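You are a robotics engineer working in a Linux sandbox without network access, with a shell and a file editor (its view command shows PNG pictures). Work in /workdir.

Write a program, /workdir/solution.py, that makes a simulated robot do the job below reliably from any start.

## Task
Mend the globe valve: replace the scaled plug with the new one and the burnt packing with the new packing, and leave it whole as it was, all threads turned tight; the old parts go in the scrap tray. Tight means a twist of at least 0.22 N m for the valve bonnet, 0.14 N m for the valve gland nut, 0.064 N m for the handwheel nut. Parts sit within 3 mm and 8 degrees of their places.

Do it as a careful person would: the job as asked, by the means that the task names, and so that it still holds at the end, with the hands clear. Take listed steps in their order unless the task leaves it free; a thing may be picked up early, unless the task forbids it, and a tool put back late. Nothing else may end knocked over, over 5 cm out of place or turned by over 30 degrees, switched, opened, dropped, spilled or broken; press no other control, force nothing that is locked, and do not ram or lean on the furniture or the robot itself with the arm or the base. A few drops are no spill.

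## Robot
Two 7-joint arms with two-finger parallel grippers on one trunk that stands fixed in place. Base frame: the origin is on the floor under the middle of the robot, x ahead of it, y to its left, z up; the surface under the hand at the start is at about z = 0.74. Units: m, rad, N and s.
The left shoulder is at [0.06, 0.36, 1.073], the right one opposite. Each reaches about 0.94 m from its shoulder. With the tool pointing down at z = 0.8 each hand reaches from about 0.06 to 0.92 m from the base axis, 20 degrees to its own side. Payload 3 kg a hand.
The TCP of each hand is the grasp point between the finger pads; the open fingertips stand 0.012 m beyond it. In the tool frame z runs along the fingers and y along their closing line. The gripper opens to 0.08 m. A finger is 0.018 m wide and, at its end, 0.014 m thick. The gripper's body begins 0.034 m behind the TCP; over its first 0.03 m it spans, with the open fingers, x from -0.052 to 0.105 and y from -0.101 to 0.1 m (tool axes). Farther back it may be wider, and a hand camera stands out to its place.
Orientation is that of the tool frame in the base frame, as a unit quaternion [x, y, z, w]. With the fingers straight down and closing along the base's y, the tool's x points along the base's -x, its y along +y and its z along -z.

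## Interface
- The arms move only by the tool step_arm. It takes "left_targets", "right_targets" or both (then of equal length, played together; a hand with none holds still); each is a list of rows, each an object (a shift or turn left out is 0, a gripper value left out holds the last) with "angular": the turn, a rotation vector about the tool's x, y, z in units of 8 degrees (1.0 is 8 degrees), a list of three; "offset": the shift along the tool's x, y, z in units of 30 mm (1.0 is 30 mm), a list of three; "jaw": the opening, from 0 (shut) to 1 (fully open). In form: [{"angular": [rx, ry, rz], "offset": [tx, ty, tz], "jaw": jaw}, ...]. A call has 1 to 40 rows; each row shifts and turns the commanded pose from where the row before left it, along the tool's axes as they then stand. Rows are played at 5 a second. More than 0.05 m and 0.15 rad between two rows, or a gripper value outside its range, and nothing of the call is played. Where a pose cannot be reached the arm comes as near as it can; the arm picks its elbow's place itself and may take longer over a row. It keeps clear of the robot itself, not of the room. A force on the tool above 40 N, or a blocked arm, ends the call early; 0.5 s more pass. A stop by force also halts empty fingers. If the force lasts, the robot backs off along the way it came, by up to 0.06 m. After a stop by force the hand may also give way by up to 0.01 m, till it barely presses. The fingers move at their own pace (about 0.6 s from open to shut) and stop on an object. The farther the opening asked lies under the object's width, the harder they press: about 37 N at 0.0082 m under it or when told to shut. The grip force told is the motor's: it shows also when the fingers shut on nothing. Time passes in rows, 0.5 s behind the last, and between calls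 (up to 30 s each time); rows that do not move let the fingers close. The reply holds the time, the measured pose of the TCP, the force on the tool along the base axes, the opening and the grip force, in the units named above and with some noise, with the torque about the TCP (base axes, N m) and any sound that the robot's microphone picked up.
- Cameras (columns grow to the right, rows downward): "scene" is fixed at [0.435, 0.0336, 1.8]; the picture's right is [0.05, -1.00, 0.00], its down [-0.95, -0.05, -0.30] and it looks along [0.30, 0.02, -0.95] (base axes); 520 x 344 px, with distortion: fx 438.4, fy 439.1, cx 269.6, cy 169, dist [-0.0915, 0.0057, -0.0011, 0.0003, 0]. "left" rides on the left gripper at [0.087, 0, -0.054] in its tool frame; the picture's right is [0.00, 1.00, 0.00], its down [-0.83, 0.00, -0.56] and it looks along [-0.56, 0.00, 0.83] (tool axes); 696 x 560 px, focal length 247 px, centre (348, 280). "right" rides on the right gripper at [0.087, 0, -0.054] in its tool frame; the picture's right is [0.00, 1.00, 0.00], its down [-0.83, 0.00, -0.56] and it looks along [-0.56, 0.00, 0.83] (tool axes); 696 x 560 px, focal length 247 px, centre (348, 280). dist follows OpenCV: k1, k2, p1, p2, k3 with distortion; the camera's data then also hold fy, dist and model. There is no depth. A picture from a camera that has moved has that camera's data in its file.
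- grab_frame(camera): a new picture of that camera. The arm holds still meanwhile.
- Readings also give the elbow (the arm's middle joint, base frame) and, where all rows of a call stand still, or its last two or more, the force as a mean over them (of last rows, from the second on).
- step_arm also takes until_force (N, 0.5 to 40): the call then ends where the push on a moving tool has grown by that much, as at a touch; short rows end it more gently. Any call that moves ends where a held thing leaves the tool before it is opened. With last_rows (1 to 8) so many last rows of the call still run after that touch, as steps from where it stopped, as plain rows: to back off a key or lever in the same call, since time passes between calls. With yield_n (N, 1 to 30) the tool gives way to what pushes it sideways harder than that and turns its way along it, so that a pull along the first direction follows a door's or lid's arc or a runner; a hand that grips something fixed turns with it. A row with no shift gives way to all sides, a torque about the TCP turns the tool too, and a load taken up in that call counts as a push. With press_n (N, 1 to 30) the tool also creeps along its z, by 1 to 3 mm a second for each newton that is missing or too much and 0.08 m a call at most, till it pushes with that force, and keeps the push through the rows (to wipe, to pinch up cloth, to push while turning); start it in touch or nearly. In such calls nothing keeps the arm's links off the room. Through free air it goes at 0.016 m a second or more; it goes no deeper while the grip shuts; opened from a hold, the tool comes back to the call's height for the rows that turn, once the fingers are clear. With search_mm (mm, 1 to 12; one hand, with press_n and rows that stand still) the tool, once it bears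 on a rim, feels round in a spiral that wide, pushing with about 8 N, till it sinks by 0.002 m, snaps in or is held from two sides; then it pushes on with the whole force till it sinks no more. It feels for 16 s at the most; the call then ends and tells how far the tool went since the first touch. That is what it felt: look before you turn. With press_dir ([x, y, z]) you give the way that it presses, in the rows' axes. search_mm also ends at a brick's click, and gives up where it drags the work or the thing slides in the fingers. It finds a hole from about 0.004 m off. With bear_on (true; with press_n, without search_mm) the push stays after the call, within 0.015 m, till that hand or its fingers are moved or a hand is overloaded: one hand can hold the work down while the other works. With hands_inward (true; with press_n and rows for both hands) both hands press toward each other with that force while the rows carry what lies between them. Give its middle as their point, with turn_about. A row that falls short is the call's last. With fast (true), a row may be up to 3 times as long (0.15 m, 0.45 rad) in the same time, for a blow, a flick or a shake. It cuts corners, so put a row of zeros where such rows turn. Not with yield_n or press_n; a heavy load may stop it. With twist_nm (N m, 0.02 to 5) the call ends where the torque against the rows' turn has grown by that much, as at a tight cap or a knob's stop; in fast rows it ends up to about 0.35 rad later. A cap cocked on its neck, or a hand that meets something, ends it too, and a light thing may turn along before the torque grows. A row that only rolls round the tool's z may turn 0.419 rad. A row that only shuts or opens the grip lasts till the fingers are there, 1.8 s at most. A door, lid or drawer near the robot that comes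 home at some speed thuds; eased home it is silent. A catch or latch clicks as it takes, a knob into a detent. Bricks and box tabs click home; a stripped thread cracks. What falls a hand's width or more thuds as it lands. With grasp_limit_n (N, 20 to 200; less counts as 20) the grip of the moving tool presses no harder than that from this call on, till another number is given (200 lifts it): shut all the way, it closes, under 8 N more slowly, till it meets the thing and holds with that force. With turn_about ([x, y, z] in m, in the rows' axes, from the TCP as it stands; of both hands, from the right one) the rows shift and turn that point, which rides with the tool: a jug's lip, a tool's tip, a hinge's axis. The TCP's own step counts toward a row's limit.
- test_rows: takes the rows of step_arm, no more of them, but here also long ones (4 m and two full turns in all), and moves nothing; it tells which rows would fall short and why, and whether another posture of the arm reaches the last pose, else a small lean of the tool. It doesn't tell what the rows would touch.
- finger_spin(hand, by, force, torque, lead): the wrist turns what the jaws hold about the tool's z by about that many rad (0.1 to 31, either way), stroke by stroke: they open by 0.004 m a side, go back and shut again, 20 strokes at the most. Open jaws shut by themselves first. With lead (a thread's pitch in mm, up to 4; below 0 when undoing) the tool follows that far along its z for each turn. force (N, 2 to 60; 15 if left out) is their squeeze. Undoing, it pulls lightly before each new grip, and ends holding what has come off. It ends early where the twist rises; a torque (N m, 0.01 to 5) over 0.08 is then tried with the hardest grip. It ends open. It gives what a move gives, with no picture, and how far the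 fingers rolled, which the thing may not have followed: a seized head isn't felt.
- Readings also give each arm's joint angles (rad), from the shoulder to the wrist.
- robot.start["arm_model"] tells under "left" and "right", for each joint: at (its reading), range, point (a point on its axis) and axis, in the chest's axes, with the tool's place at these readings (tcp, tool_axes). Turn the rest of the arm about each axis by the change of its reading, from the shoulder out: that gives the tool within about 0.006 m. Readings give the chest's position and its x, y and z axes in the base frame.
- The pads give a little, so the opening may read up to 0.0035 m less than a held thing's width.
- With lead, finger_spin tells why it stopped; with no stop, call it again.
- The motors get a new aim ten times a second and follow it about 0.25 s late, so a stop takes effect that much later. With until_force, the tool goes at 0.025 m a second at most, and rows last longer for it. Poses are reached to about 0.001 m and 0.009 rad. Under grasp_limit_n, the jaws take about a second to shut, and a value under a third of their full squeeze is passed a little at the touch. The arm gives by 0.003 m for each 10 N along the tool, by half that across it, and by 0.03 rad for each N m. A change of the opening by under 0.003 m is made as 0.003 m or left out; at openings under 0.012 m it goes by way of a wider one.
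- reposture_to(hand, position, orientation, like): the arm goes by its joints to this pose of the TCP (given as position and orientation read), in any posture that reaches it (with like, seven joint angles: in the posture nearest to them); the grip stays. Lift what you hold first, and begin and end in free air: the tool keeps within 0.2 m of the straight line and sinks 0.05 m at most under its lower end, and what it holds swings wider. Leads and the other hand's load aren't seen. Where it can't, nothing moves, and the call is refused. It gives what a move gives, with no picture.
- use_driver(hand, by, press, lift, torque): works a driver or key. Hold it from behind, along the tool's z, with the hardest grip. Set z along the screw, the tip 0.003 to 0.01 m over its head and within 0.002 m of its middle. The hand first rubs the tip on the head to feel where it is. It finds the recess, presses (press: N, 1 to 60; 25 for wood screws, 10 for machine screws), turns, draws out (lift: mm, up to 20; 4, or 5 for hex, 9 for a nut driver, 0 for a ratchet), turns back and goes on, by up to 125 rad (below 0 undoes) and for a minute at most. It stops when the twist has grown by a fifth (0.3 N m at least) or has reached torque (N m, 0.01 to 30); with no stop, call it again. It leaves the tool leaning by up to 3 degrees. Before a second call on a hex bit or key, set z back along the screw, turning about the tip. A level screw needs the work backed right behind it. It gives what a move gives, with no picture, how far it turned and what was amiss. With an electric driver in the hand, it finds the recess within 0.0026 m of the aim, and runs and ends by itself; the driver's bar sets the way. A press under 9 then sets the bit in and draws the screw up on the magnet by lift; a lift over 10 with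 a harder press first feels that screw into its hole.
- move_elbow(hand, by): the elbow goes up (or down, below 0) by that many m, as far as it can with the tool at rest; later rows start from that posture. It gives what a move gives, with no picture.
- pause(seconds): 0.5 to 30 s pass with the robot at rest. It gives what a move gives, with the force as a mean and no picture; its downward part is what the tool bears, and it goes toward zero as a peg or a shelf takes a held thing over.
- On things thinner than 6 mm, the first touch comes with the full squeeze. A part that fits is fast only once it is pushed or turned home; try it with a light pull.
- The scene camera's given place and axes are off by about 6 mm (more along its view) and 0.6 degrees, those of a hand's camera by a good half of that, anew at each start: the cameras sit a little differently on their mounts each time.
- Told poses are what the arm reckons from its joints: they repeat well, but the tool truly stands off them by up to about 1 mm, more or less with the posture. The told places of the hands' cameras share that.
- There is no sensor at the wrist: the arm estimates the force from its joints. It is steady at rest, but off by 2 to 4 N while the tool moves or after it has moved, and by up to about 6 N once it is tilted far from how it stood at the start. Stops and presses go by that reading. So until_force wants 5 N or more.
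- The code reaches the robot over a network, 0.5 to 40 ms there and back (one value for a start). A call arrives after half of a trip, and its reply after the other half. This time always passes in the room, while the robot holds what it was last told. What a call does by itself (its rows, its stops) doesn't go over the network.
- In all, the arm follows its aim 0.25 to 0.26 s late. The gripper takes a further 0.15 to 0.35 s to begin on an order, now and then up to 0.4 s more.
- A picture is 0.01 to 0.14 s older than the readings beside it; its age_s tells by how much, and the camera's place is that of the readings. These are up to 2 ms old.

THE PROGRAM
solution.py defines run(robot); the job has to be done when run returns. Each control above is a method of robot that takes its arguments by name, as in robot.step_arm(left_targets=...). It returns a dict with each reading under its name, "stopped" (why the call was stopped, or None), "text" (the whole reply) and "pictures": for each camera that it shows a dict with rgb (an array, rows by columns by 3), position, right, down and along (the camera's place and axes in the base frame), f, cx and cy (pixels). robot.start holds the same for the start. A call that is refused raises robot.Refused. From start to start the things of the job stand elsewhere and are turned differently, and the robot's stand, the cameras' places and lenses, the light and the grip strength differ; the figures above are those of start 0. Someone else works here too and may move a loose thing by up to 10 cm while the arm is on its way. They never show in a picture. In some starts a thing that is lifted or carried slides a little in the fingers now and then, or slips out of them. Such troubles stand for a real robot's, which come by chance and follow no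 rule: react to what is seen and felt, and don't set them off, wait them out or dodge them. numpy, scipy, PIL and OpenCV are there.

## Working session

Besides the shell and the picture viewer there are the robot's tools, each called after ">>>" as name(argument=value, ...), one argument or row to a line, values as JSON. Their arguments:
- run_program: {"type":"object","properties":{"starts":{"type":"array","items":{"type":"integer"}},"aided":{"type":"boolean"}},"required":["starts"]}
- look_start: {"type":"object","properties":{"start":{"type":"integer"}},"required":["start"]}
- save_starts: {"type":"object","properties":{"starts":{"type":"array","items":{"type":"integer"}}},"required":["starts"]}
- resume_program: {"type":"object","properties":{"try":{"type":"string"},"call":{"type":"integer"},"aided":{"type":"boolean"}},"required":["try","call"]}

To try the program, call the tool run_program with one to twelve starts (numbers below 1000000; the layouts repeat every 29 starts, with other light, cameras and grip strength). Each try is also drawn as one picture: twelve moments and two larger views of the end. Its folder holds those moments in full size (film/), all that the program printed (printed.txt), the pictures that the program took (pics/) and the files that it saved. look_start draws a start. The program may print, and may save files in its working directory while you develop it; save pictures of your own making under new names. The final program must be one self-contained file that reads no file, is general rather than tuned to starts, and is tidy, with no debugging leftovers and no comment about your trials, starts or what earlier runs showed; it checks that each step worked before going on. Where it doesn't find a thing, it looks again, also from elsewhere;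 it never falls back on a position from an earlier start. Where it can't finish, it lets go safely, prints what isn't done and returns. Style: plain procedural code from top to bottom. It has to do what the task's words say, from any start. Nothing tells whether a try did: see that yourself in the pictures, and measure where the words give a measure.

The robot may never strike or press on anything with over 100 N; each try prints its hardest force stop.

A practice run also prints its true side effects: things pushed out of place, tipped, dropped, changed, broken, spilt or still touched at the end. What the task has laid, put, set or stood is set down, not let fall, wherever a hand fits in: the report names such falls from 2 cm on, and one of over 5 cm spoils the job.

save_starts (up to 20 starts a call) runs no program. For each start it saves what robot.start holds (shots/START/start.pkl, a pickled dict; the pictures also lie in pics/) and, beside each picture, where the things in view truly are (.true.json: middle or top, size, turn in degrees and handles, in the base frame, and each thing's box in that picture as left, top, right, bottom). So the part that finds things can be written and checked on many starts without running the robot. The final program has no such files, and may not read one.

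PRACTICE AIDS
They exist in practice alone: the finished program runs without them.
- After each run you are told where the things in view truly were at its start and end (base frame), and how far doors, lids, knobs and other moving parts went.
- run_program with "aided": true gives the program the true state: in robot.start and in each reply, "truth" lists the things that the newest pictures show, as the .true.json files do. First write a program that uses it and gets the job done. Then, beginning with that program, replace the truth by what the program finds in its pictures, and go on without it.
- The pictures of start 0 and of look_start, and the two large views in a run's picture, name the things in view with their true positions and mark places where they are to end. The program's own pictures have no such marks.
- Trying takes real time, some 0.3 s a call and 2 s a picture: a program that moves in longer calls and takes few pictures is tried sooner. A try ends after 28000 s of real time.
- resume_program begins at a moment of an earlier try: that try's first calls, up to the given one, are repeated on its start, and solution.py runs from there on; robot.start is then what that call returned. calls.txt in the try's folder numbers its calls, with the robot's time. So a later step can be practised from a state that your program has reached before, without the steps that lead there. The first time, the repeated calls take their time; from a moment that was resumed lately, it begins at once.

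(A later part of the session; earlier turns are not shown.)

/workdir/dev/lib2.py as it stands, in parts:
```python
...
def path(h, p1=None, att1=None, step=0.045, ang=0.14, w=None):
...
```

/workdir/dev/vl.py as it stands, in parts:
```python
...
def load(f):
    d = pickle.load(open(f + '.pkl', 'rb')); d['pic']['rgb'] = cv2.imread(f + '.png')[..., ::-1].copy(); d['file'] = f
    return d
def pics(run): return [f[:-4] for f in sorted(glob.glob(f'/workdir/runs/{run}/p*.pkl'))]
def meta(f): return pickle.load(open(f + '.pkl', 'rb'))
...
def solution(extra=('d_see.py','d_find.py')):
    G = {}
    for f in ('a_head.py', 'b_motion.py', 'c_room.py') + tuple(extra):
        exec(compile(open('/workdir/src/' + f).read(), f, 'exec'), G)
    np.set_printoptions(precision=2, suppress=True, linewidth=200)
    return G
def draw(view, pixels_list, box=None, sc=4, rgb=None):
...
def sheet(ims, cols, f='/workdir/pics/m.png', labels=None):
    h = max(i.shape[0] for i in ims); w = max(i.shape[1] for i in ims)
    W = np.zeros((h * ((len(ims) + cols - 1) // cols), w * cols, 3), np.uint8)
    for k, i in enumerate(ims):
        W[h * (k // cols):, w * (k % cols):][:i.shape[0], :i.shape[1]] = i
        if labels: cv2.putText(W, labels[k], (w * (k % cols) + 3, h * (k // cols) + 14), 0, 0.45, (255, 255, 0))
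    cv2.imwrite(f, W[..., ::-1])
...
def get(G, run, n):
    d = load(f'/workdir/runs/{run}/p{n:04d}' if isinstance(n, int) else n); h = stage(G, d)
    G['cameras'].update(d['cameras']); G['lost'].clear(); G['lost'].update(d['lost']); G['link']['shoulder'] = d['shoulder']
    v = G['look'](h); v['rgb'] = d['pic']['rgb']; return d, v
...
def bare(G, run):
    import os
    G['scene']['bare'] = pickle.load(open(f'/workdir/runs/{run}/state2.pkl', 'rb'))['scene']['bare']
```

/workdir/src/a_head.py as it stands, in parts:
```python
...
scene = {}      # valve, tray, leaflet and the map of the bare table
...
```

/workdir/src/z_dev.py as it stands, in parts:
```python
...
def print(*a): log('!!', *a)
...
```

```bash
cd /workdir; cat src/f_valve.py src/g_job.py
```

```text
# ---------------------------------------------------------------- work on the valve

def on_axis(height):
    return scene['valve'] + UP * height


def valve_top():
    return max([z + PARTS[name]['tall'] for name, z in fitted.items()] + [BODY_TOP])


def valve_hands():
    """The hands that reach the valve with the tool upright, the right one first."""
    hands = [hand for hand in ('right', 'left') if distance(hand, scene['valve']) < REACH - 0.005]
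    return hands or [min(SIDE, key=lambda hand: distance(hand, scene['valve']))]


def over_valve(hand, height, yaw, opening):
    """Brings the hand over the valve, finds the valve's axis afresh and returns the view."""
    pose = make_pose(on_axis(height), yaw)
    if np.linalg.norm(aim[hand][:2] - pose[:2]) < 0.01 and np.hypot(*aim[hand][4:]) < 0.1:
        glide(hand, at_height(aim[hand], pose[2]))
        glide(hand, pose, opening)
    else:
        travel(hand, pose, opening)
    return see_valve(hand)


def hold_wheel(hand):
    """Grips the handwheel from the side, so that the spindle cannot turn."""
    yaw = -SIDE[hand] * np.radians(80)
    pose = make_pose(on_axis(0.158) - 0.003 * heading(yaw), yaw, np.radians(84))
    above = shifted(pose, UP * 0.05 - 0.03 * heading(yaw))
    travel(hand, at_height(above, TRAVEL + 0.06), 0.08)
    glide(hand, above)
    see_valve(hand)
    pose[:3] = on_axis(0.158) - 0.003 * heading(yaw)
    glide(hand, shifted(pose, UP * 0.02))
    link['holding'] = hand
    if feel(hand, pose, force=10, step=0.004):
        raise Setback('something is in the way of the hand that holds the wheel')
    if abs(set_jaws(hand, 0) - PARTS['wheel']['jaws']) > 0.004:
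        raise Setback('the wheel is not in the fingers')


def release_wheel():
    hand = link['holding']
    if hand:
        go_home(OTHER[hand])
        set_jaws(hand, 0.08)
        link['holding'] = None
        glide(hand, shifted(aim[hand], UP * 0.03 - 0.07 * heading(aim[hand][3])))
        go_home(hand)


def stroke_ends(hand):
    """The smallest and the greatest yaw that the wrist's last joint allows here."""
    now = reading(hand, 'joint angles')[6]
    low, high = link['roll range'][hand]
    return sorted(aim[hand][3] + SIDE[hand] * (angle - now) for angle in (low + 0.3, high - 0.3))


def roll_poses(hand, start, end, height, climb):
    return [make_pose(on_axis(height + climb * k), start + (end - start) * k) for k in (0, 1)]


def orbit_poses(hand, start, end, height, climb):
    """The tilted hand circles the bonnet's neck, with the spindle between its palm and its camera."""
    poses = []
    for k in np.linspace(0, 1, int(np.ceil(abs(end - start) / 0.26)) + 1):
        toward = start + (end - start) * k
        point = on_axis(height + climb * k) - 0.003 * heading(toward)
        poses.append(make_pose(point, toward - SIDE[hand] * np.pi, np.radians(38), toward))
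    return poses


def unscrew(hand, name, poses_for, start, end):
    """Turns a part, stroke by stroke, till it follows a light pull. It ends in the fingers."""
    (turns, pitch), size, share = THREADS[name], PARTS[name], (end - start) / TURN
    shut, wide = jaw_row(0), jaw_row(size['jaws'] + 0.012)
    set_jaws(hand, 0)
    for stroke in range(int(2.2 * turns / share)):
        if abs(reading(hand, 'opening') - size['jaws']) > 0.0035:
            raise Setback(f'the fingers are not on the {name}')
        climb = np.clip(size['seat'] + turns * pitch - fitted[name], 0, pitch * share)
        poses = poses_for(hand, start, end, fitted[name] + size['grip'], climb)
        move(hand, *poses[1:], turn=0.4 if stroke else 0.2, fast=True)
        fitted[name] += climb
        if fitted[name] > size['seat'] + 0.85 * turns * pitch:
            move(hand, shifted(poses[-1], UP * 0.0045), step=0.0023, after=[{}, {}])
            if tool(hand)[0][2] - poses[-1][2] > 0.003:
                return
            move(hand, poses[-1])
        back = poses_for(hand, end, start, fitted[name] + size['grip'], 0)
        move(hand, *back[1:], turn=0.42, before=[wide], after=[shut], fast=True)
    raise Setback(f'the {name} does not come off its thread')


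def descend_on(hand, name, yaw):
    """Brings the open fingers down round a part on the valve."""
    height = max(fitted[name] + PARTS[name]['grip'], LOWEST_OVER_SPINDLE if 'spindle' in fitted else 0.0)
    over_valve(hand, valve_top() + 0.03, bearing(hand, scene['valve']), clearing(name))
    if abs(yaw - aim[hand][3]) > 0.3:
        glide(hand, make_pose(aim[hand][:3], yaw))
    glide(hand, make_pose(on_axis(height + 0.012), yaw))
    if feel(hand, make_pose(on_axis(height), yaw), force=8, step=0.004):
        if aim[hand][2] > on_axis(height)[2] + 0.002:
            lose(name, scene['valve'])
            raise Setback(f'something is in the way of the fingers at the {name}')


def draw_off(hand):
    """Lifts the held part straight up till it is clear of the valve; one that sticks is lowered back."""
    name, start = held[hand]['name'], aim[hand]
    lift = on_axis(valve_top() + 0.008 + 0.025 * (name == 'spindle'))[2] - held_foot(hand)[2]
    try:
        if feel(hand, shifted(start, UP * max(lift, 0.005)), force=14, step=0.005):
            play(hand, [{}, {}])
            raise Caught(f'the {name} is caught on the valve')
    except Setback:
        held.pop(hand, None)
        lose(name, scene['valve'])
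        feel(hand, at_height(aim[hand], start[2]), step=0.003)
        set_jaws(hand, clearing(name))
        raise


def unscrew_from_above(hand, name):
    yaw = mid_yaw(hand, scene['valve']) - 2.3
    descend_on(hand, name, yaw)
    unscrew(hand, name, roll_poses, yaw, stroke_ends(hand)[1])
    close_on(hand, name, tool(hand)[0] - UP * PARTS[name]['grip'], np.eye(3))
    draw_off(hand)


def lift_off(hand, name):
    descend_on(hand, name, bearing(hand, scene['valve']))
    close_on(hand, name, on_axis(fitted[name]), np.eye(3))
    draw_off(hand)


def unscrew_bonnet():
    """Undoes the bonnet and leaves it resting on its thread."""
    hand = valve_hands()[0]
    height, ahead = fitted['bonnet'] + PARTS['bonnet']['grip'], bearing(hand, scene['valve'])
    over_valve(hand, SPINDLE_TIP + 0.03, ahead, 0.046)
    rise(hand)
    untwist(hand, 0.3)
    while True:
        start, end = sorted([ahead + SIDE[hand] * scene['orbit'], ahead - SIDE[hand] * np.radians(10)])
        poses = orbit_poses(hand, start, end, height, 0)
        behind = shifted(poses[0], -0.04 * heading(start) + UP * 0.01)
        scene['orbit'] = max(scene['orbit'] - 0.2, 0.8)
        if scene['orbit'] == 0.8 or reachable(hand, at_height(behind, TRAVEL), behind, *poses):
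            break
    travel(hand, behind)
    glide(hand, shifted(poses[0], -0.012 * heading(start)))
    try:
        if feel(hand, poses[0], force=8, step=0.004):
            raise Setback('something is in the way of the fingers at the bonnet')
        unscrew(hand, 'bonnet', orbit_poses, start, end)
        feel(hand, shifted(aim[hand], -UP * 0.008))
    finally:
        set_jaws(hand, 0.046)
        glide(hand, shifted(aim[hand], UP * 0.01 - 0.065 * axes_of(aim[hand])[:, 2] * [1, 1, 0]))
        glide(hand, make_pose([*aim[hand][:2], TRAVEL], aim[hand][3]))
    for name in fitted.keys() & {'bonnet', 'old packing'}:
        fitted[name] = PARTS[name]['seat'] + BONNET_LIFT


def lower_onto(hand, rest, mouth, yaw):
    """Lowers the held part onto the valve till its foot is at the rest height; it stays in the fingers."""
    name = held[hand]['name']
    travel(hand, carrying_pose(hand, on_axis(mouth + 0.025), bearing(hand, scene['valve'])))
    see_held(hand, see_valve(hand))
    if abs(standing_tilt(held[hand]['axes'][:, 2])) > 0.12:
        raise Setback(f'the {name} has swung in the fingers')
    goal = carrying_pose(hand, on_axis(rest - 0.003), yaw)
    if 'spindle' in fitted:
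        goal[2] = max(goal[2], on_axis(LOWEST_OVER_SPINDLE)[2])
    if abs(yaw - aim[hand][3]) > 0.6:
        glide(hand, at_height(goal, aim[hand][2]))
    glide(hand, carrying_pose(hand, on_axis(mouth + 0.006), yaw))
    for nudge in range(12):
        aside = 0.0008 * np.sqrt(nudge) * heading(yaw + 2.4 * nudge)
        if nudge:
            move(hand, shifted(aim[hand], UP * 0.003), at_height(shifted(goal, aside), aim[hand][2] + 0.003))
        if not feel(hand, shifted(goal, aside), step=0.003) or held_foot(hand)[2] < on_axis(rest + 0.003)[2]:
            return
    raise Setback(f'the {name} does not go onto the valve')


def screw_down(hand, name, turns, pitch):
    """Runs the held part down its thread to a little short of its seat."""
    start, end, size = stroke_ends(hand)[0], aim[hand][3], PARTS[name]
    share, height = (end - start) / TURN, held_foot(hand)[2] - TABLE - 0.0008
    shut, wide = jaw_row(0), jaw_row(size['jaws'] + 0.012)
    move(hand, *[carrying_pose(hand, on_axis(height - pitch * share * k), end - share * TURN * k)
                 for k in np.linspace(0, 1, 15)[1:]], turn=0.4, fast=True)
    del held[hand]
    done = share
    while True:
        fitted[name] = size['seat'] + pitch * (turns - done)
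        share = min(share, turns - 0.15 - done)
        if share < 0.01:
            break
        first, last = roll_poses(hand, end, end - share * TURN, fitted[name] + size['grip'] - 0.0005, -pitch * share)
        move(hand, first, turn=0.42, before=[wide], after=[shut], fast=True)
        move(hand, last, turn=0.4, fast=True)
        done += share
    move(hand, make_pose(aim[hand][:3], (start + end) / 2), turn=0.42, before=[wide], fast=True)


def tighten(hand, name, torque):
    """Twists a part on till it stands still under the torque, or gives no more than the pads do three times over."""
    firm = 0
    for _ in range(7):
        text = call('finger_spin', hand=hand, by=7, force=30, torque=torque, lead=1000 * THREADS[name][1])['text']
        adopt_measured(hand)
        told = re.search(r'fingers rolled: *(-?[\d.]+)', text)
        rolled = abs(float(told[1])) if told and 'torque asked' in text else np.inf
        firm = firm + 1 if rolled < 0.45 else 0
        if rolled < 0.1 or firm == 3:
            return
        move(hand, at_height(aim[hand], on_axis(PARTS[name]['seat'] + PARTS[name]['grip'])[2]))
    raise Setback(f'the {name} does not get tight')


def square_spindle():
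    """Turns the spindle's square in line with the valve by pinching it between the flat pads."""
    hand = valve_hands()[0]
    ahead = bearing(hand, scene['valve'])
    see_valve_yaw([over_valve(hand, SPINDLE_TIP + 0.03, ahead, 0.022)])
    yaw = ahead + wrap(scene['valve yaw'] - ahead, np.pi / 2)
    glide(hand, make_pose(on_axis(SPINDLE_TIP + 0.016), yaw))
    if feel(hand, make_pose(on_axis(0.1695), yaw), force=8, step=0.005):
        raise Setback('something is in the way of the fingers at the spindle')
    for twist in (0.5, -0.5, 0.25):
        if set_jaws(hand, 0) < 0.0083:
            move(hand, make_pose(on_axis(0.1695), yaw), after=[jaw_row(0.022)])
            return
        move(hand, make_pose(on_axis(0.1695), yaw + twist), before=[jaw_row(0.022)])
    raise Setback('the square of the spindle does not line up')


# ---------------------------------------------------------------- the job

def take_off(hand, name):
    """Gets a part off the valve and into a hand."""
    if name == 'nut':
        hold_wheel(OTHER[hand])
    try:
        if name in THREADS:
            unscrew_from_above(hand, name)
        else:
            lift_off(hand, name)
    except Caught:
        if name == 'spindle' and search_on_valve(name):
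            unscrew_bonnet()
        raise
    release_wheel()


def remove(name):
    if name in fitted:
        hand = valve_hands()[0]
        take_off(hand, name)
        set_down(hand, free_spot([hand]))


def scrap(name, end):
    """Takes an old part off the valve and sets it down in one end of the tray."""
    carriers = [hand for hand in ('right', 'left') if distance(hand, scene['tray'][0]) < REACH - 0.02]
    carriers = carriers or [min(SIDE, key=lambda hand: distance(hand, scene['tray'][0]))]
    if name in fitted:
        hand = ([hand for hand in valve_hands() if hand in carriers] + valve_hands())[0]
        take_off(hand, name)
        if hand not in carriers:
            set_down(hand, free_spot(SIDE))
    if name in loose and not scrapped(name):
        hand = fetch(name, carriers, upright=False)
    if not held:
        return
    middle = scene['tray'][0]
    yaw = bearing(hand, middle)
    travel(hand, make_pose(middle + UP * 0.23 - 0.03 * heading(yaw), yaw))
    view = look(hand)
    if not find_tray([view], middle, 0.16):
        lost['tray'] = middle
        raise Setback('the tray is not where it was')
    middle, yaw = scene['tray']
    set_down(hand, np.array([*(middle + 0.02 * end * heading(yaw))[:2], FLOORS['tray']]), view)
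    if not scrapped(name):
        raise Setback(f'the {name} is not in the tray')


def scrapped(name):
    return name in loose and in_tray(middle_of(name, loose[name]['foot'], loose[name]['axes']))


def check_seated(name, rest):
    """Looks whether a part has gone home on the valve; one that stands too high is taken off again."""
    lose(name, scene['valve'])
    if not search_on_valve(name):
        raise Setback(f'the {name} is not on the valve')
    if fitted[name] > rest + 0.0035:
        remove(name)
        raise Setback(f'the {name} did not go home')
    note_fitted(name, rest)


def refit(name, mouth):
    """Puts a part on the valve that needs no turning."""
    rest = rest_height(name)
    if name not in fitted:
        hand = fetch(name, valve_hands())
        yaw = bearing(hand, scene['valve'])
        if name == 'wheel':
            spokes = DOWN @ held[hand]['axes'][:, 0]
            yaw += wrap(scene['valve yaw'] - np.arctan2(spokes[1], spokes[0]) - yaw, np.pi / 2)
        lower_onto(hand, rest, mouth, yaw)
        let_go(hand)
        note_fitted(name, rest)
    check_seated(name, rest)


def screw_on(name, turns, torque):
    """Puts a nut on its thread, runs it down and tightens it."""
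    hand, seat = valve_hands()[0], PARTS[name]['seat']
    rest = rest_height(name) + THREADS[name][0] * THREADS[name][1]
    if name not in fitted:
        fetch(name, [hand])
    if name == 'nut':
        hold_wheel(OTHER[hand])
    if name in fitted:
        descend_on(hand, name, mid_yaw(hand, scene['valve']))
    else:
        lower_onto(hand, rest, SPINDLE_TIP, mid_yaw(hand, scene['valve']) + 2.3)
        screw_down(hand, name, turns, (rest - seat) / turns)
    tighten(hand, name, torque)
    fitted.update({part: PARTS[part]['seat'] for part in fitted})
    release_wheel()
    check_seated(name, seat)


def persist(task, step, *arguments):
    """Carries out one step of the job, and begins it again after a setback."""
    for attempt in range(10):
        try:
            if attempt:
                make_safe()
            for name in sorted(lost, key=lambda name: name != 'valve'):
                search(name)
            return step(*arguments)
        except Setback as setback:
            print(f'Setback while trying to {task}: {setback}.')
    raise Setback(f'could not {task}')


STEPS = [
    ('find the valve and its spares', survey),
    ('take off the handwheel nut', remove, 'nut'),
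    ('take off the washer', remove, 'washer'),
    ('take off the handwheel', remove, 'wheel'),
    ('take off the gland nut', remove, 'gland'),
    ('take off the gland follower', remove, 'follower'),
    ('undo the bonnet', unscrew_bonnet),
    ('scrap the burnt packing', scrap, 'old packing', 1),
    ('lift out the bonnet and the spindle', remove, 'spindle'),
    ('scrap the scaled plug', scrap, 'old plug', -1),
    ('fit the new plug', refit, 'new plug', BODY_TOP),
    ('fit the spindle and the bonnet', refit, 'spindle', 0.118),
    ('fit the new packing', refit, 'new packing', SPINDLE_TIP),
    ('fit the gland follower', refit, 'follower', SPINDLE_TIP),
    ('tighten the gland nut and, through it, the bonnet', screw_on, 'gland', 8, 0.33),
    ('line up the spindle', square_spindle),
    ('fit the handwheel', refit, 'wheel', SPINDLE_TIP),
    ('fit the washer', refit, 'washer', SPINDLE_TIP),
    ('tighten the handwheel nut', screw_on, 'nut', 6, 0.13),
]


def withdraw():
    """Lets go of everything and takes both hands away."""
    for _ in range(3):
        try:
            make_safe()
            for hand in SIDE:
                go_home(hand)
            return
        except Setback as setback:
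            print(f'Setback while drawing back: {setback}.')


def run(robot):
    start = robot.start
    chest, chest_axes = np.array(start['chest position']), np.array(start['chest axes'])
    for store in (link, aim, command, held, loose, lost, fitted, cameras, scene):
        store.clear()
    link.update(robot=robot, readings=start, home=set(SIDE), holding=None)
    link['shoulder'] = {hand: chest + start['arm_model'][hand]['point'][0] @ chest_axes for hand in SIDE}
    link['roll range'] = {hand: start['arm_model'][hand]['range'][6] for hand in SIDE}
    for hand in SIDE:
        adopt_measured(hand)
    fitted.update({name: part['seat'] for name, part in PARTS.items() if 'new' not in name})
    scene.update({'blocked': {}, 'orbit': np.radians(100), 'valve yaw': 0.0})
    for index, step in enumerate(STEPS):
        try:
            persist(*step)
        except Setback:
            print('Not done: ' + '; '.join(task for task, *_ in STEPS[index:]) + '.')
            break
    else:
        missing = [name for name in ('old packing', 'old plug') if not scrapped(name)]
        print(f'Not done: put the {" and the ".join(missing)} in the tray.' if missing else 'The valve is mended.')
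    withdraw()
```

```bash
cd /workdir; cat src/z_dev.py dev/drop.py dev/vl.py dev/t13.py dev/sum2.sh dev/br.sh dev/ed.py dev/ds.py dev/build.sh
```

```text
# ---- development hooks
import builtins, pickle, time, json, os, traceback, functools
np.set_printoptions(precision=4, suppress=True, linewidth=220)
LOG = open('log.txt', 'a')
def log(*a): builtins.print(*a, file=LOG, flush=True)
def print(*a): log('!!', *a)
KNOWN, COUNT, DEPTH, LAST = {}, [0], [0], {}
CFG = json.load(open('/workdir/dev/cfg.json'))
NAMES = {'nut': 'handwheel nut', 'wheel': 'red handwheel', 'gland': 'valve gland nut', 'follower': 'gland follower', 'old packing': 'burnt packing', 'washer': 'wheel washer',
         'new packing': 'new packing', 'bonnet': 'valve bonnet', 'spindle': 'valve spindle', 'old plug': 'scaled plug', 'new plug': 'new plug'}
_call = call
def call(control, **a):
    if COUNT[0] == 0:
        for t in link['robot'].start.get('truth', []): KNOWN[t['name']] = t
    try: r = _call(control, **a)
    except Setback as e: log('   refused', e); raise
    COUNT[0] += 1
    for t in r.get('truth', []): KNOWN[t['name']] = t
    ind = ' ' * DEPTH[0]
    if control == 'test_rows':
        if 'fall short' in r['text']: log(ind, f'#{COUNT[0]} test', r['text'][:150])
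        return r
    if control == 'pause': return r
    h = a.get('hand') or a.get('camera') or ('left' if 'left_targets' in a else 'right')
    if control == 'grab_frame':
        pic = r['pictures'][h]; n = f'p{COUNT[0]:04d}'
        cv2.imwrite(n + '.png', pic['rgb'][..., ::-1])
        st = {k: v for k, v in link['readings'].items() if k not in ('pictures', 'text', 'arm_model', 'truth')}
        tag = ' '.join(f.name for f in traceback.extract_stack()[-12:-1] if f.name not in ('g', 'persist', 'run', 'look'))
        pickle.dump(dict(pic={k: v for k, v in pic.items() if k != 'rgb'}, state=st, hand=h, tag=tag, known=dict(KNOWN), held=held, loose=loose, fitted=fitted, lost=lost, settled=True,
                         holding=link['holding'], shoulder=link['shoulder'], cameras=cameras, scene={k: v for k, v in scene.items() if k != 'bare'}), open(n + '.pkl', 'wb'))
        log(ind, f'#{COUNT[0]} pic {h}')
        return r
    p, R = tool(h)
    o = {k: v for k, v in a.items() if 'targets' not in k and k not in ('hand', 'fast', 'position', 'orientation', 'like')}
    rows = a.get(h + '_targets', []); q = r[h + '_joint angles']
    log(ind, f"#{COUNT[0]} [{r['time']:.0f}] {h[0]} {control[:4]} n={len(rows)} {o or ''} p={p} yaw={np.degrees(aim[h][3]):.0f} t={np.degrees(np.hypot(*aim[h][4:])):.0f} d={((p-aim[h][:3])*1000).round(1)} F={r[h+'_contact_force']} Mz={r[h+'_moment'][2]} w={r[h+'_opening']} q3={q[2]:.1f} q7={q[6]:.1f}")
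    for l in r['text'].split('\n'):
        if not l.startswith(('time', 'left_', 'right_', 'chest', 'left joints', 'right joints', 'stops so far')): log(ind, '     |', l.replace("the force on the tool changed by as much as was asked; the commanded pose now lies on the row's line, as far along as the tool got", 'touch'))
    return r
def traced(f):
    @functools.wraps(f)
    def g(*a, **k):
        log(' ' * DEPTH[0] + '>', f.__name__, *[x for x in a if isinstance(x, (str, float, int))], f"t={link['readings']['time']:.0f}")
        DEPTH[0] += 1
        try: return f(*a, **k)
        except Setback as e: log(' ' * DEPTH[0] + '< Setback', f.__name__, e); raise
        finally: DEPTH[0] -= 1
    return g
for _n in 'survey hold_wheel release_wheel unscrew unscrew_bonnet unscrew_from_above lift_off draw_off set_down fetch pick_up lower_onto screw_down tighten square_spindle search search_table search_on_valve make_safe'.split():
    globals()[_n] = traced(globals()[_n])
def watch(name, report):
    f = globals()[name]
    def g(*a, **k):
        r = f(*a, **k)
        try: report(r, *a, **k)
        except Exception as e: log('   (report)', name, repr(e))
        return r
    globals()[name] = g
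def mm(v): return (1000 * np.array(v)).round(1)
def off(name, foot, axes):
    t = KNOWN.get(NAMES[name])
    return '-' if not t else f"err={mm(middle_of(name, foot, axes) - t['centre'])} tilt={np.degrees(np.arccos(np.clip(axes[2, 2], -1, 1))):.0f}/{t['tilt']}"
watch('refine', lambda r, v, n, *a: LAST.setdefault('loose', []).append(round(float(r[0]), 2)))
watch('fit_valve', lambda r, *a: LAST.update(valve=r[0]))
watch('fit_rigid', lambda r, *a: LAST.update(rigid=r[0]))
watch('see_loose', lambda r, v, n, near: log('@L', n, bool(r), sorted(LAST.pop('loose', []))[-2:], *((off(n, loose[n]['foot'], loose[n]['axes']), loose[n]['floor']) if r else ())))
watch('likely_places', lambda r, v, n, *a: len(v) > 1 and (LAST.pop('loose', 0), log('@P', n, [(round(float(f[0]), 2), *f[1][:2].round(3).tolist(), int(np.degrees(f[2]))) for f, *_ in r[:4]])))
watch('see_valve', lambda r, h: log('@V', round(LAST['valve'], 2), scene['valve'][:2], mm(scene['valve'] - KNOWN['globe valve body']['centre'])[:2] if KNOWN else ''))
watch('see_valve_yaw', lambda r, v: log('@Y', round(LAST['rigid'], 2), round(np.degrees(scene['valve yaw'])), KNOWN.get('globe valve body', {}).get('yaw', -90) + 90))
watch('find_tray', lambda r, *a: log('@T', r, scene['tray'], KNOWN.get('scrap tray', {}).get('centre')))
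watch('find_leaflet', lambda r, *a: log('@F', round(LAST['rigid'], 2), scene.get('leaflet'), KNOWN.get('globe valve leaflet', {}).get('centre')))
watch('height_on_valve', lambda r, v, n: log('@H', n, r and mm(r - rest_height(n)), LAST.get('height'), KNOWN and r and mm(r + TABLE - KNOWN[NAMES[n]]['foot_top_z'][0])))
watch('see_held', lambda r, h, v: log('@G', held[h]['name'], mm(held[h]['foot']), round(np.degrees(standing_tilt(held[h]['axes'][:, 2])), 1), off(held[h]['name'], held_foot(h), tool(h)[1] @ held[h]['axes'])))
_see_held = see_held
def see_held(h, v):
    log('@g', held[h]['name'], mm(held[h]['foot']), off(held[h]['name'], held_foot(h), tool(h)[1] @ held[h]['axes'])); _see_held(h, v)
_persist = persist
STEP = [0]
STORES = ('aim', 'command', 'held', 'loose', 'lost', 'fitted', 'scene', 'cameras', 'KNOWN')
def persist(task, step, *a):
    STEP[0] += 1
    res = CFG.get('resume')
    if res:
        k = CFG['step']
        if STEP[0] < k: return
        if STEP[0] == k:
            st = pickle.load(open(f'/workdir/runs/{res}/state{k}.pkl', 'rb'))
            for n in STORES: globals()[n].clear(); globals()[n].update(st[n])
            link.update(st['link']); COUNT[0] = st['count']
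    if STEP[0] > CFG.get('last', 99) or STEP[0] in CFG.get('skip', []): return
    st = {n: globals()[n] for n in STORES}
    st.update(link={k: v for k, v in link.items() if k not in ('robot', 'readings')}, count=COUNT[0])
    pickle.dump(st, open(f'state{STEP[0]}.pkl', 'wb'))
    log(f"=== step {STEP[0]} {task} call={COUNT[0]} t={link['readings']['time']:.0f}")
    return _persist(task, step, *a)
if CFG.get('extra'): exec(open('/workdir/dev/' + CFG['extra']).read())
_run = run
def run(robot):
    if 'arm_model' not in robot.start:
        s0 = pickle.load(open('/workdir/shots/0/start.pkl', 'rb'))
        robot.start['arm_model'] = s0['arm_model']
    try: _run(robot)
    except Exception: log('Error', traceback.format_exc()); builtins.print(traceback.format_exc()[-150:])
    for n, t in KNOWN.items():
        if 'centre' in t: log('END', n, t['centre'], t.get('yaw'), t.get('tilt'))
RNG = np.random.default_rng()
FUSE, DROPS = {}, {}
_close_on = close_on
def close_on(hand, name, *a):
    _close_on(hand, name, *a)
    FUSE.pop(hand, None)
    if RNG.random() < CFG.get('p', 0.45) and DROPS.get(STEP[0], 0) < CFG.get('most', 1) and name in CFG.get('which', PARTS):
        FUSE[hand] = int(RNG.integers(3, 13 if name in loose or tool(hand)[0][2] < 0.84 and 'plug' not in name else 30))
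_call2 = call
def call(control, **a):
    hand = 'left' if 'left_targets' in a else 'right'
    inside = {f.name for f in traceback.extract_stack()}
    if control == 'step_arm' and hand in held and hand in FUSE and not inside & {'screw_down', 'let_go'} and not ('feel' in inside and 'draw_off' not in inside):
        rows = a[hand + '_targets']
        if FUSE[hand] >= len(rows):
            FUSE[hand] -= len(rows)
        else:
            k = FUSE.pop(hand); DROPS[STEP[0]] = DROPS.get(STEP[0], 0) + 1
            rows = [dict(r) for r in rows[:k + 3]]
            rows[k].update(jaw_row(held[hand]['width'] + 0.012))
            a[hand + '_targets'] = rows + [{}, {}, {}, {'jaw': 0}, {}]
            log('@DROP', held[hand]['name'])
            r = dict(_call2(control, **a)); r['stopped'] = 'the held thing left the tool'
            r['text'] = r['text'].replace("row's line", '')
            return r
    return _call2(control, **a)
import pickle, glob, cv2, numpy as np
def load(f):
    d = pickle.load(open(f + '.pkl', 'rb')); d['pic']['rgb'] = cv2.imread(f + '.png')[..., ::-1].copy(); d['file'] = f
    return d
def pics(run): return [f[:-4] for f in sorted(glob.glob(f'/workdir/runs/{run}/p*.pkl'))]
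def meta(f): return pickle.load(open(f + '.pkl', 'rb'))
import builtins, sys
def solution(extra=('d_see.py','d_find.py')):
    G = {}
    for f in ('a_head.py', 'b_motion.py', 'c_room.py') + tuple(extra):
        exec(compile(open('/workdir/src/' + f).read(), f, 'exec'), G)
    np.set_printoptions(precision=2, suppress=True, linewidth=200)
    return G
def draw(view, pixels_list, box=None, sc=4, rgb=None):
    im = view['rgb'] if rgb is None else rgb
    allp = np.vstack([p.reshape(-1, 2) for p in pixels_list])
    if box is None:
        lo = np.maximum(allp.min(0) - 10, 0).astype(int); hi = np.minimum(allp.max(0) + 10, [695, 559]).astype(int)
    else: lo, hi = np.array(box[:2]), np.array(box[2:])
    c = cv2.resize(np.ascontiguousarray(im[lo[1]:hi[1], lo[0]:hi[0]]), None, fx=sc, fy=sc, interpolation=cv2.INTER_CUBIC)
    for P, col in zip(pixels_list, [(0, 255, 0), (255, 0, 255), (0, 255, 255)]):
        for u in (P.mean(1) if P.ndim == 3 else P):
            q = (u - lo + 0.5) * sc - 0.5; cv2.circle(c, (int(q[0] * 16), int(q[1] * 16)), 12, col, -1, cv2.LINE_AA, 4)
    return c[::-1, ::-1].copy()
def sheet(ims, cols, f='/workdir/pics/m.png', labels=None):
    h = max(i.shape[0] for i in ims); w = max(i.shape[1] for i in ims)
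    W = np.zeros((h * ((len(ims) + cols - 1) // cols), w * cols, 3), np.uint8)
    for k, i in enumerate(ims):
        W[h * (k // cols):, w * (k % cols):][:i.shape[0], :i.shape[1]] = i
        if labels: cv2.putText(W, labels[k], (w * (k % cols) + 3, h * (k // cols) + 14), 0, 0.45, (255, 255, 0))
    cv2.imwrite(f, W[..., ::-1])
from scipy.spatial.transform import Rotation
MP = np.array([0.0868, 0, -0.0534]); MA = np.array([[0, -0.8269, -0.5623], [1, 0, 0], [0, -0.5623, 0.8269]]); MA /= np.linalg.norm(MA, axis=0)
def stage(G, d):
    """makes the solution's functions see this stored picture"""
    h = d['hand']; pic = d['pic']; st = dict(d['state'])
    if not d.get('settled'):
        R = np.array([pic['right'], pic['down'], pic['along']]).T @ MA.T
        st[h + '_position'] = pic['position'] - R @ MP; st[h + '_orientation'] = Rotation.from_matrix(R).as_quat()
    G['link'].update(readings=st, holding=d.get('holding'))
    G['call'] = lambda c, **a: {'pictures': {h: pic}}
    for k in ('held', 'loose', 'fitted', 'scene'): G[k].clear(); G[k].update(pickle.loads(pickle.dumps(d[k])))
    if not d.get('settled') and 'wheel' in G['fitted']: G['fitted']['washer'] = 0.165
    return h
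def get(G, run, n):
    d = load(f'/workdir/runs/{run}/p{n:04d}' if isinstance(n, int) else n); h = stage(G, d)
    G['cameras'].update(d['cameras']); G['lost'].clear(); G['lost'].update(d['lost']); G['link']['shoulder'] = d['shoulder']
    v = G['look'](h); v['rgb'] = d['pic']['rgb']; return d, v
def views(G, run, want=lambda d: True):
    G['cameras'].clear()
    for f in pics(run):
        m = meta(f)
        if m['hand'] not in G['cameras']:
            h = stage(G, load(f)); assert G['calibrate'](h), f
        if want(m):
            d = load(f); h = stage(G, d); v = G['look'](h); v['rgb'] = d['pic']['rgb']; yield d, v
RUNS = ['030_start1','030_start3','031_start0','031_start5','031_start9','031_start14','031_start18','031_start23']
NAMES = {'nut': 'handwheel nut', 'wheel': 'red handwheel', 'gland': 'valve gland nut', 'follower': 'gland follower', 'old packing': 'burnt packing', 'washer': 'wheel washer',
         'new packing': 'new packing', 'bonnet': 'valve bonnet', 'spindle': 'valve spindle', 'old plug': 'scaled plug', 'new plug': 'new plug'}
def bare(G, run):
    import os
    G['scene']['bare'] = pickle.load(open(f'/workdir/runs/{run}/state2.pkl', 'rb'))['scene']['bare']
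# t13.py name run:n,n  : see_loose again on stored pictures, drawn
import sys; sys.path.insert(0,'/workdir/dev')
import vl, cv2, numpy as np
G=vl.solution(); ims=[];lab=[]; name=sys.argv[1]
for a in sys.argv[2:]:
    run,ns=a.split(':')
    for n in ns.split(','):
        d,v=vl.get(G,run,int(n)); vl.bare(G,run); t=d['known'][vl.NAMES[name]]; c=np.array(t['centre'])
        seen=[]; r0=G['refine']
        def rf(*a):
            r=r0(*a); seen.append((round(float(r[0]),2),int(np.degrees(r[2])),int(np.degrees(r[3])%360))); return r
        G['refine']=rf
        s=G['see_loose'](v,name,c); G['refine']=r0
        print(run,n,round(float(s),2),sorted(seen)[::-1][:5],'true',t['tilt'],t['yaw'], s and 1000*(G['middle_of'](name,G['loose'][name]['foot'],G['loose'][name]['axes'])-c))
        u,w=G['project'](v,c).clip(0,[695,559]).astype(int); r=int(0.8*G['PARTS'][name]['wide' if G['PARTS'][name]['tall']<0.03 else 'tall']*v['focal']/np.linalg.norm(v['eye']-c))+6
        P=[np.array([[u,w]])]
        if s:
            p=G['loose'][name]; P=[G['project'](v,G['part_outline'](v,name,p['foot'],p['axes'])@p['axes'].T+p['foot'])]
        im=vl.draw(v,P,[max(u-r,0),max(w-r,0),u+r,w+r],sc=130/r); ims.append(im); lab.append(run[9:]+':'+n)
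vl.sheet(ims,min(6,len(ims)),labels=lab)
cd /workdir; date; for d in runs/$1_*; do echo == $d $(grep "=== step" $d/log.txt | tail -1 | sed 's/=== step \([0-9]*\).* t=/\1:/'); grep -n "!!\|Error\|refused\|@DROP" $d/log.txt | grep -v "slipped in the fingers" | sed 's/!! Setback while trying to [^:]*://; s/!! Not done.*/NOT DONE/; s/@DROP /@/; s/(the readings.*//' | awk -F: '{k=$0; sub(/^[0-9]*:/,"",k); if (k==p) {n++} else {if (n) printf "(+%d) ", n; n=0; printf "%s:%s | ", $1, substr(k,1,70)}; p=k} END {print ""}' | cut -c1-${2:-900}; done
# br.sh run from to : brief log
sed -n "$2,$3p" /workdir/runs/$1/log.txt | grep -v "step n=\|repo n=\|release_wheel\|make_safe\|< Setback" | sed 's/!! Setback while trying to [^:]*:/!!/; s/\(\.[0-9][0-9]\)[0-9]\{5,\}/\1/g; s/^ *//' | awk '/pic (left|right)/{printf "%s ", $1; next} {print}' | cut -c1-${4:-170}
def sub(f,*pairs):
    f='/workdir/src/'+f
    s=open(f).read()
    for a,b in pairs:
        assert s.count(a)==1,(s.count(a),a)
        s=s.replace(a,b)
    open(f,'w').write(s)
def fn(f,name,new):
    """replaces a whole top-level function"""
    import re
    f='/workdir/src/'+f; s=open(f).read()
    m=re.search(r'^def '+name+r'\(.*?(?=\n\n\n|\Z)',s,re.S|re.M); assert m,name
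    if new: s=s[:m.start()]+new.strip('\n')+('\n' if m.end()==len(s) else '')+s[m.end():]
    else: s=s[:m.start()]+s[m.end()+3:]
    open(f,'w').write(s)
# builds dev/ds.pkl : (file, name) of close views with fresh truth
import sys,glob,re,pickle; sys.path.insert(0,'/workdir/dev')
import vl, numpy as np
G=vl.solution(); rng=np.random.default_rng(0); out=[]
for rd in sorted(glob.glob('/workdir/runs/03[5-9]_*')+glob.glob('/workdir/runs/04*')):
    run=rd.split('/')[-1]; L=open(rd+'/log.txt').read()
    items=[]
    if '@C' in L:
        for m in re.finditer(r'@C close (.*?) \[.*? (\d+)\n(.*?)(?:@C end|!! collect)',L,re.S):
            items+=[(int(n),m[1]) for n in re.findall(r'#(\d+) pic',m[3])]
    else:
        items=[(int(m[1]),m[2]) for m in re.finditer(r'#(\d+) pic \w+\n@L (.*?) (?:True|False)',L)]
    seen={}
    for n,name in items:
        f=f'{rd}/p{n:04d}'; m=vl.meta(f); t=m['known'].get(vl.NAMES[name])
        if not t: continue
        c=np.array(t['centre']); pic=m['pic']; rel=c-pic['position']; z=rel@pic['along']
        u=np.array([rel@pic['right'],rel@pic['down']])/max(z,1e-3)*pic['f']
        if z<0.03 or np.linalg.norm(rel)>0.24 or abs(u[0])>300 or not -230<u[1]<170 or c[2]>0.8: continue
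        up=t['tilt']<12
        if '@C' not in L and up and rng.random()>0.07: continue
        key=(name,*c.round(2)); seen[key]=seen.get(key,0)+1
        if seen[key]>6: continue
        out.append((run,n,name,t))
pickle.dump(out,open('/workdir/dev/ds.pkl','wb'))
import collections
print(len(out),sorted(collections.Counter((n,'up' if t['tilt']<12 else 'flip' if t['tilt']>168 else 'lying') for r,_,n,t in out).items()))
cd /workdir/src
F="a_head.py b_motion.py c_room.py d_see.py d_find.py d_search.py e_handle.py f_valve.py g_job.py"
case "$1" in
dev) cat $F z_dev.py > ../solution.py;;
final) cat $F > ../solution.py;;
esac
python /workdir/dev/lint.py
```

```bash
cd /workdir; echo '{}' > dev/cfg.json; cat dev/full.py dev/at.py; grep -n "pic " runs/037_start18/log.txt | head -14; python - <<'E'
import json,glob
t=json.load(open(glob.glob('/workdir/shots/0/pics/*scene.true.json')[0]))
for x in (t if isinstance(t,list) else t['things']):
    print({k:v for k,v in x.items() if k in('name','centre','size','yaw','foot_top_z')})
E
```

```text
# full.py scale run:n,n ...  whole pictures, turned upright
import sys; sys.path.insert(0,'/workdir/dev')
import vl, cv2, numpy as np
ims=[];lab=[]; sc=float(sys.argv[1])
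for a in sys.argv[2:]:
    run,ns=a.split(':')
    for n in ns.split(','):
        im=cv2.imread(f'/workdir/runs/{run}/p{int(n):04d}.png')[::-1,::-1,::-1]
        ims.append(cv2.resize(im,None,fx=sc,fy=sc,interpolation=cv2.INTER_AREA)); lab.append(run[9:]+':'+n)
vl.sheet(ims,min(int(1600/(696*sc)),len(ims)),labels=lab)
# at.py half name run:n ...   crops round the true place of a part
import sys; sys.path.insert(0,'/workdir/dev')
import vl, cv2, numpy as np
G=vl.solution(); ims=[];lab=[]; r=int(sys.argv[1]); name=sys.argv[2]
for a in sys.argv[3:]:
    run,ns=a.split(':')
    for n in ns.split(','):
        d,v=vl.get(G,run,int(n)); u,w=G['project'](v,np.array(d['known'][vl.NAMES[name]]['centre'])).clip(0,[695,559]).astype(int)
        im=cv2.copyMakeBorder(v['rgb'],r,r,r,r,0)[w:w+2*r,u:u+2*r]
        ims.append(cv2.resize(im,(260,260),interpolation=cv2.INTER_CUBIC)[::-1,::-1].copy()); lab.append(run[9:]+':'+n)
vl.sheet(ims,min(6,len(ims)),labels=lab)
3: #3 pic left
4: #5 pic left
8: #11 pic right
9: #13 pic right
14: #20 pic left
16: #24 pic left
18: #28 pic left
20: #32 pic left
24: #39 pic right
26: #43 pic right
36:  #51 pic left
43:  #57 pic left
50:  #63 pic left
58:  #71 pic right
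{'name': 'new plug', 'centre': [0.866, 0.223, 0.765], 'size': [0.021, 0.021, 0.05], 'yaw': -129.0, 'foot_top_z': [0.74, 0.79]}
{'name': 'new packing', 'centre': [0.867, 0.365, 0.745], 'size': [0.017, 0.017, 0.011], 'yaw': -106.0, 'foot_top_z': [0.74, 0.751]}
{'name': 'red handwheel', 'centre': [0.735, 0.03, 0.9], 'size': [0.054, 0.054, 0.01], 'yaw': -90.0, 'foot_top_z': [0.895, 0.905]}
{'name': 'wheel washer', 'centre': [0.735, 0.03, 0.907], 'size': [0.025, 0.025, 0.004], 'yaw': -90.0, 'foot_top_z': [0.905, 0.909]}
{'name': 'valve bonnet', 'centre': [0.735, 0.03, 0.836], 'size': [0.041, 0.041, 0.048], 'yaw': -90.0, 'foot_top_z': [0.812, 0.86]}
{'name': 'valve gland nut', 'centre': [0.735, 0.03, 0.868], 'size': [0.029, 0.029, 0.032], 'yaw': -90.0, 'foot_top_z': [0.852, 0.884]}
{'name': 'handwheel nut', 'centre': [0.735, 0.03, 0.916], 'size': [0.017, 0.017, 0.013], 'yaw': -90.0, 'foot_top_z': [0.909, 0.922]}
{'name': 'globe scrap', 'size': [0.114, 0.094], 'yaw': -68.0}
{'name': 'valve spares board', 'centre': [0.723, 0.303, 0.75], 'size': [0.17, 0.2, 0.021], 'yaw': -81.0, 'foot_top_z': [0.74, 0.761]}
{'name': 'globe valve body', 'centre': [0.735, 0.03, 0.781], 'size': [0.14, 0.09, 0.082], 'yaw': -90.0, 'foot_top_z': [0.74, 0.822]}
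{'name': 'scrap tray', 'centre': [0.709, -0.191, 0.751], 'size': [0.12, 0.1, 0.022], 'yaw': -68.0, 'foot_top_z': [0.74, 0.762]}
```

```bash
cd /workdir; cat > dev/t15.py <<'E'
import sys; sys.path.insert(0,'/workdir/dev')
import vl, cv2, numpy as np, glob
G=vl.solution(); run='037_start18'; ims=[]
tags=[(f,vl.meta(f)) for f in vl.pics(run)]
sel=[f for f,m in tags if 'hold_wheel' in m['tag']][:1]+[f for f,m in tags if 'lower_onto' in m['tag']][:1]+[f for f,m in tags if 'pick_up' in m['tag']][2:3]
for f in sel:
    d,v=vl.get(G,run,f); s=G['scene']; R=G['spin'](s['valve yaw'])
    o=[G['rectangle'](0.045,0.07,0.018)]+[G['rectangle'](0.026,0.0058,0.065)+[0,y,0] for y in(-0.0438,0.0438)]
    for y in (-0.058,-0.03,0.03,0.058):
        r=G['ring'](0.016,0,0.003)[:,:,[0,2,1]]+[0,y,0.042]; o.append(r)
    P=G['project'](v,np.vstack(o)@R.T+s['valve'])
    ims.append(vl.draw(v,[P],sc=2.6))
vl.sheet(ims,3)
E
python dev/t15.py
```

```text
(no output)
```

View /workdir/pics/m.png

```text
read_image /workdir/pics/m.png failed: ret.returncode=1, ret.stderr=b'convert: the picture is 5421x1404 pixels; each side may be at most 4096\n'
```

```bash
cd /workdir; sed -i 's/ims.append(vl.draw(v,\[P\],sc=2.6))/w=np.ptp(P.reshape(-1,2).clip(0,[695,559]),axis=0).max(); ims.append(vl.draw(v,[P],sc=480\/w))/' dev/t15.py; python dev/t15.py
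```

```text
(no output)
```

View /workdir/pics/m.png

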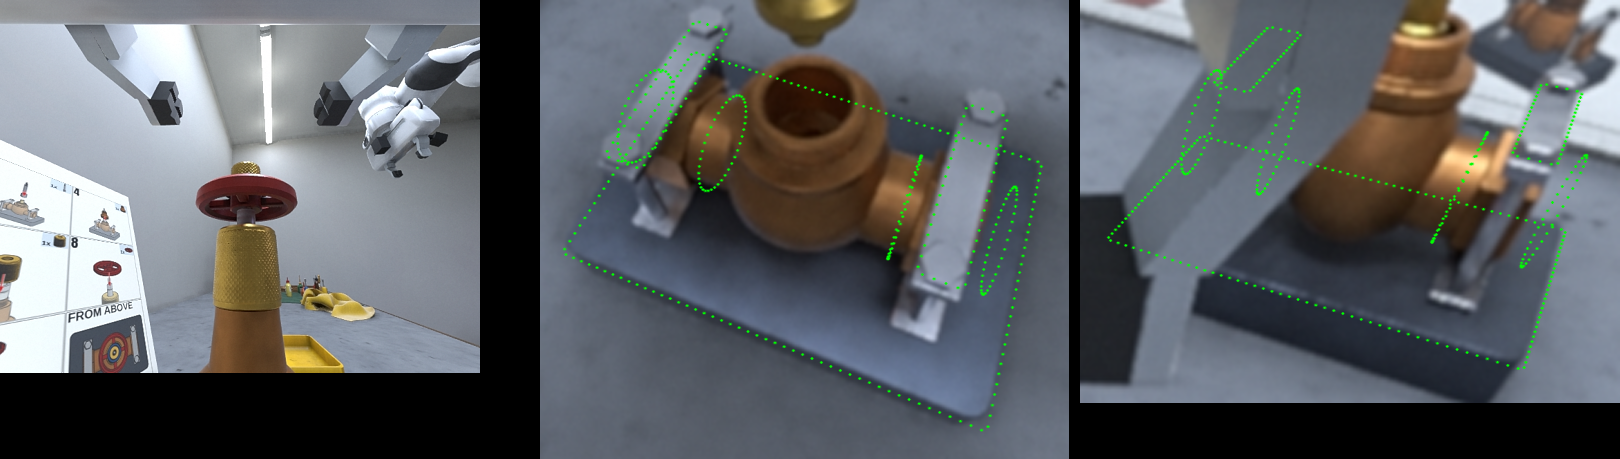

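```bash
cd /workdir; cp -r src src_039; cat > dev/t14.py <<'E'
# t14.py [which names,] : see_loose on the labelled close views
import sys,pickle,collections,time; sys.path.insert(0,'/workdir/dev')
import vl, numpy as np
from multiprocessing import Pool
G=vl.solution()
if len(sys.argv)>2: exec(sys.argv[2],G)
def one(item):
    run,n,name,t=item; d,v=vl.get(G,run,n); vl.bare(G,run); c=np.array(t['centre'])
    G['loose'].pop(name,None); G.get('sightings',{}).clear()
    rng=np.random.default_rng(n); cls='up' if t['tilt']<12 or t['tilt']>168 and name in G['REVERSIBLE']+('wheel',) else 'flip' if t['tilt']>168 else 'lying'
    s=G['see_loose'](v,name,c+[*rng.uniform(-0.006,0.006,2),0])
    if not s: return run,n,name,cls,'miss',0,0
    p=G['loose'][name]; ax=p['axes'][:,2]; e=np.linalg.norm((G['middle_of'](name,p['foot'],p['axes'])-c)[:2])
    mine='up' if ax[2]>0.9 or ax[2]<-0.9 and name in G['REVERSIBLE']+('wheel',) else 'flip' if ax[2]<-0.9 else 'lying'
    h=np.degrees(np.arctan2(ax[1],ax[0]))
    if e>0.004: r='place'
    elif mine!=cls: r='stance'
    elif cls=='lying' and abs((h-t['yaw']+45)%90-45)>12: r='heading'
    else: r='ok'
    return run,n,name,cls,r,round(float(s),2),int(h)
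if __name__=='__main__':
    ds=pickle.load(open('/workdir/dev/ds.pkl','rb'))
    if len(sys.argv)>1 and sys.argv[1]!='all': ds=[i for i in ds if i[2] in sys.argv[1].split(',')]
    t0=time.time()
    with Pool(2) as p: R=p.map(one,ds,4)
    pickle.dump(R,open('/workdir/dev/t14.pkl','wb'))
    S=collections.defaultdict(list)
    for r in R: S[r[2],r[3]].append(r)
    for k,rs in sorted(S.items()):
        ok=[r[5] for r in rs if r[4]=='ok']
        print(k,dict(collections.Counter(r[4] for r in rs)),'score',np.percentile(ok,[0,20,50]) if ok else '')
    print('ok',sum(r[4]=='ok' for r in R),'of',len(R),int(time.time()-t0),'s')
E
OMP_NUM_THREADS=1 python dev/t14.py all
```

```text
('follower', 'lying') {'miss': 8} score 
('follower', 'up') {'ok': 55, 'place': 3, 'miss': 1} score [0.59 0.71 0.75]
('gland', 'flip') {'stance': 4, 'ok': 3} score [0.62 0.66 0.73]
('gland', 'lying') {'ok': 42} score [0.62 0.76 0.79]
('gland', 'up') {'ok': 10} score [0.9  0.92 0.93]
('new packing', 'lying') {'place': 4, 'ok': 19, 'miss': 4} score [0.51 0.56 0.66]
('new packing', 'up') {'ok': 52, 'miss': 3, 'place': 4} score [0.65 0.72 0.79]
('new plug', 'lying') {'ok': 22, 'place': 1, 'heading': 10} score [0.43 0.48 0.53]
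('new plug', 'up') {'ok': 22} score [0.32 0.7  0.74]
('nut', 'lying') {'ok': 24, 'stance': 16, 'miss': 1, 'place': 1} score [0.5  0.65 0.7 ]
('nut', 'up') {'ok': 9, 'miss': 2} score [0.7  0.81 0.85]
('old packing', 'lying') {'ok': 6} score [0.62 0.62 0.64]
('old packing', 'up') {'ok': 36, 'place': 1} score [0.68 0.78 0.82]
('old plug', 'lying') {'heading': 9, 'ok': 13} score [0.38 0.39 0.45]
('old plug', 'up') {'ok': 15} score [0.34 0.48 0.57]
('spindle', 'lying') {'miss': 5, 'place': 7} score 
('spindle', 'up') {'ok': 16} score [0.57 0.64 0.69]
('washer', 'up') {'ok': 29, 'miss': 2} score [0.78 0.89 0.91]
('wheel', 'up') {'ok': 21} score [0.62 0.74 0.81]
ok 394 of 480 211 s
```

```bash
cd /workdir; cat > dev/t16.py <<'E'
# t16.py name[,name] result[,result] [max] : draws the failures of t14
import sys,pickle; sys.path.insert(0,'/workdir/dev')
import vl, numpy as np
G=vl.solution(); R=pickle.load(open('/workdir/dev/t14.pkl','rb')); ds={(i[0],i[1]):i[3] for i in pickle.load(open('/workdir/dev/ds.pkl','rb'))}
R=[r for r in R if r[2] in sys.argv[1].split(',') and r[4] in sys.argv[2].split(',')]
M=int(sys.argv[3]) if len(sys.argv)>3 else 14
R=R[::-(-len(R)//M)]; ims=[];lab=[]
for run,n,name,cls,res,s,h in R:
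    d,v=vl.get(G,run,n); vl.bare(G,run); t=ds[run,n]; c=np.array(t['centre']); G['loose'].pop(name,None); G.get('sightings',{}).clear()
    s=G['see_loose'](v,name,c+[*np.random.default_rng(n).uniform(-0.006,0.006,2),0])
    u,w=G['project'](v,c).clip(0,[695,559]).astype(int); r=int(0.8*G['PARTS'][name]['wide' if G['PARTS'][name]['tall']<0.03 else 'tall']*v['focal']/np.linalg.norm(v['eye']-c))+6
    P=[np.array([[u,w]])]
    if s:
        p=G['loose'][name]; P=[G['project'](v,G['part_outline'](v,name,p['foot'],p['axes'])[::2]@p['axes'].T+p['foot'])]
    ims.append(vl.draw(v,P,[max(u-r,0),max(w-r,0),u+r,w+r],sc=110/r)); lab.append(f"{run[1:3]}_{run[9:]}:{n} {s:.2f} t{t['tilt']:.0f} y{t['yaw']:.0f} h{h}")
vl.sheet(ims,min(7,len(ims)),labels=lab)
E
python dev/t16.py nut,gland stance,miss,place 21
```

```text
(no output)
```

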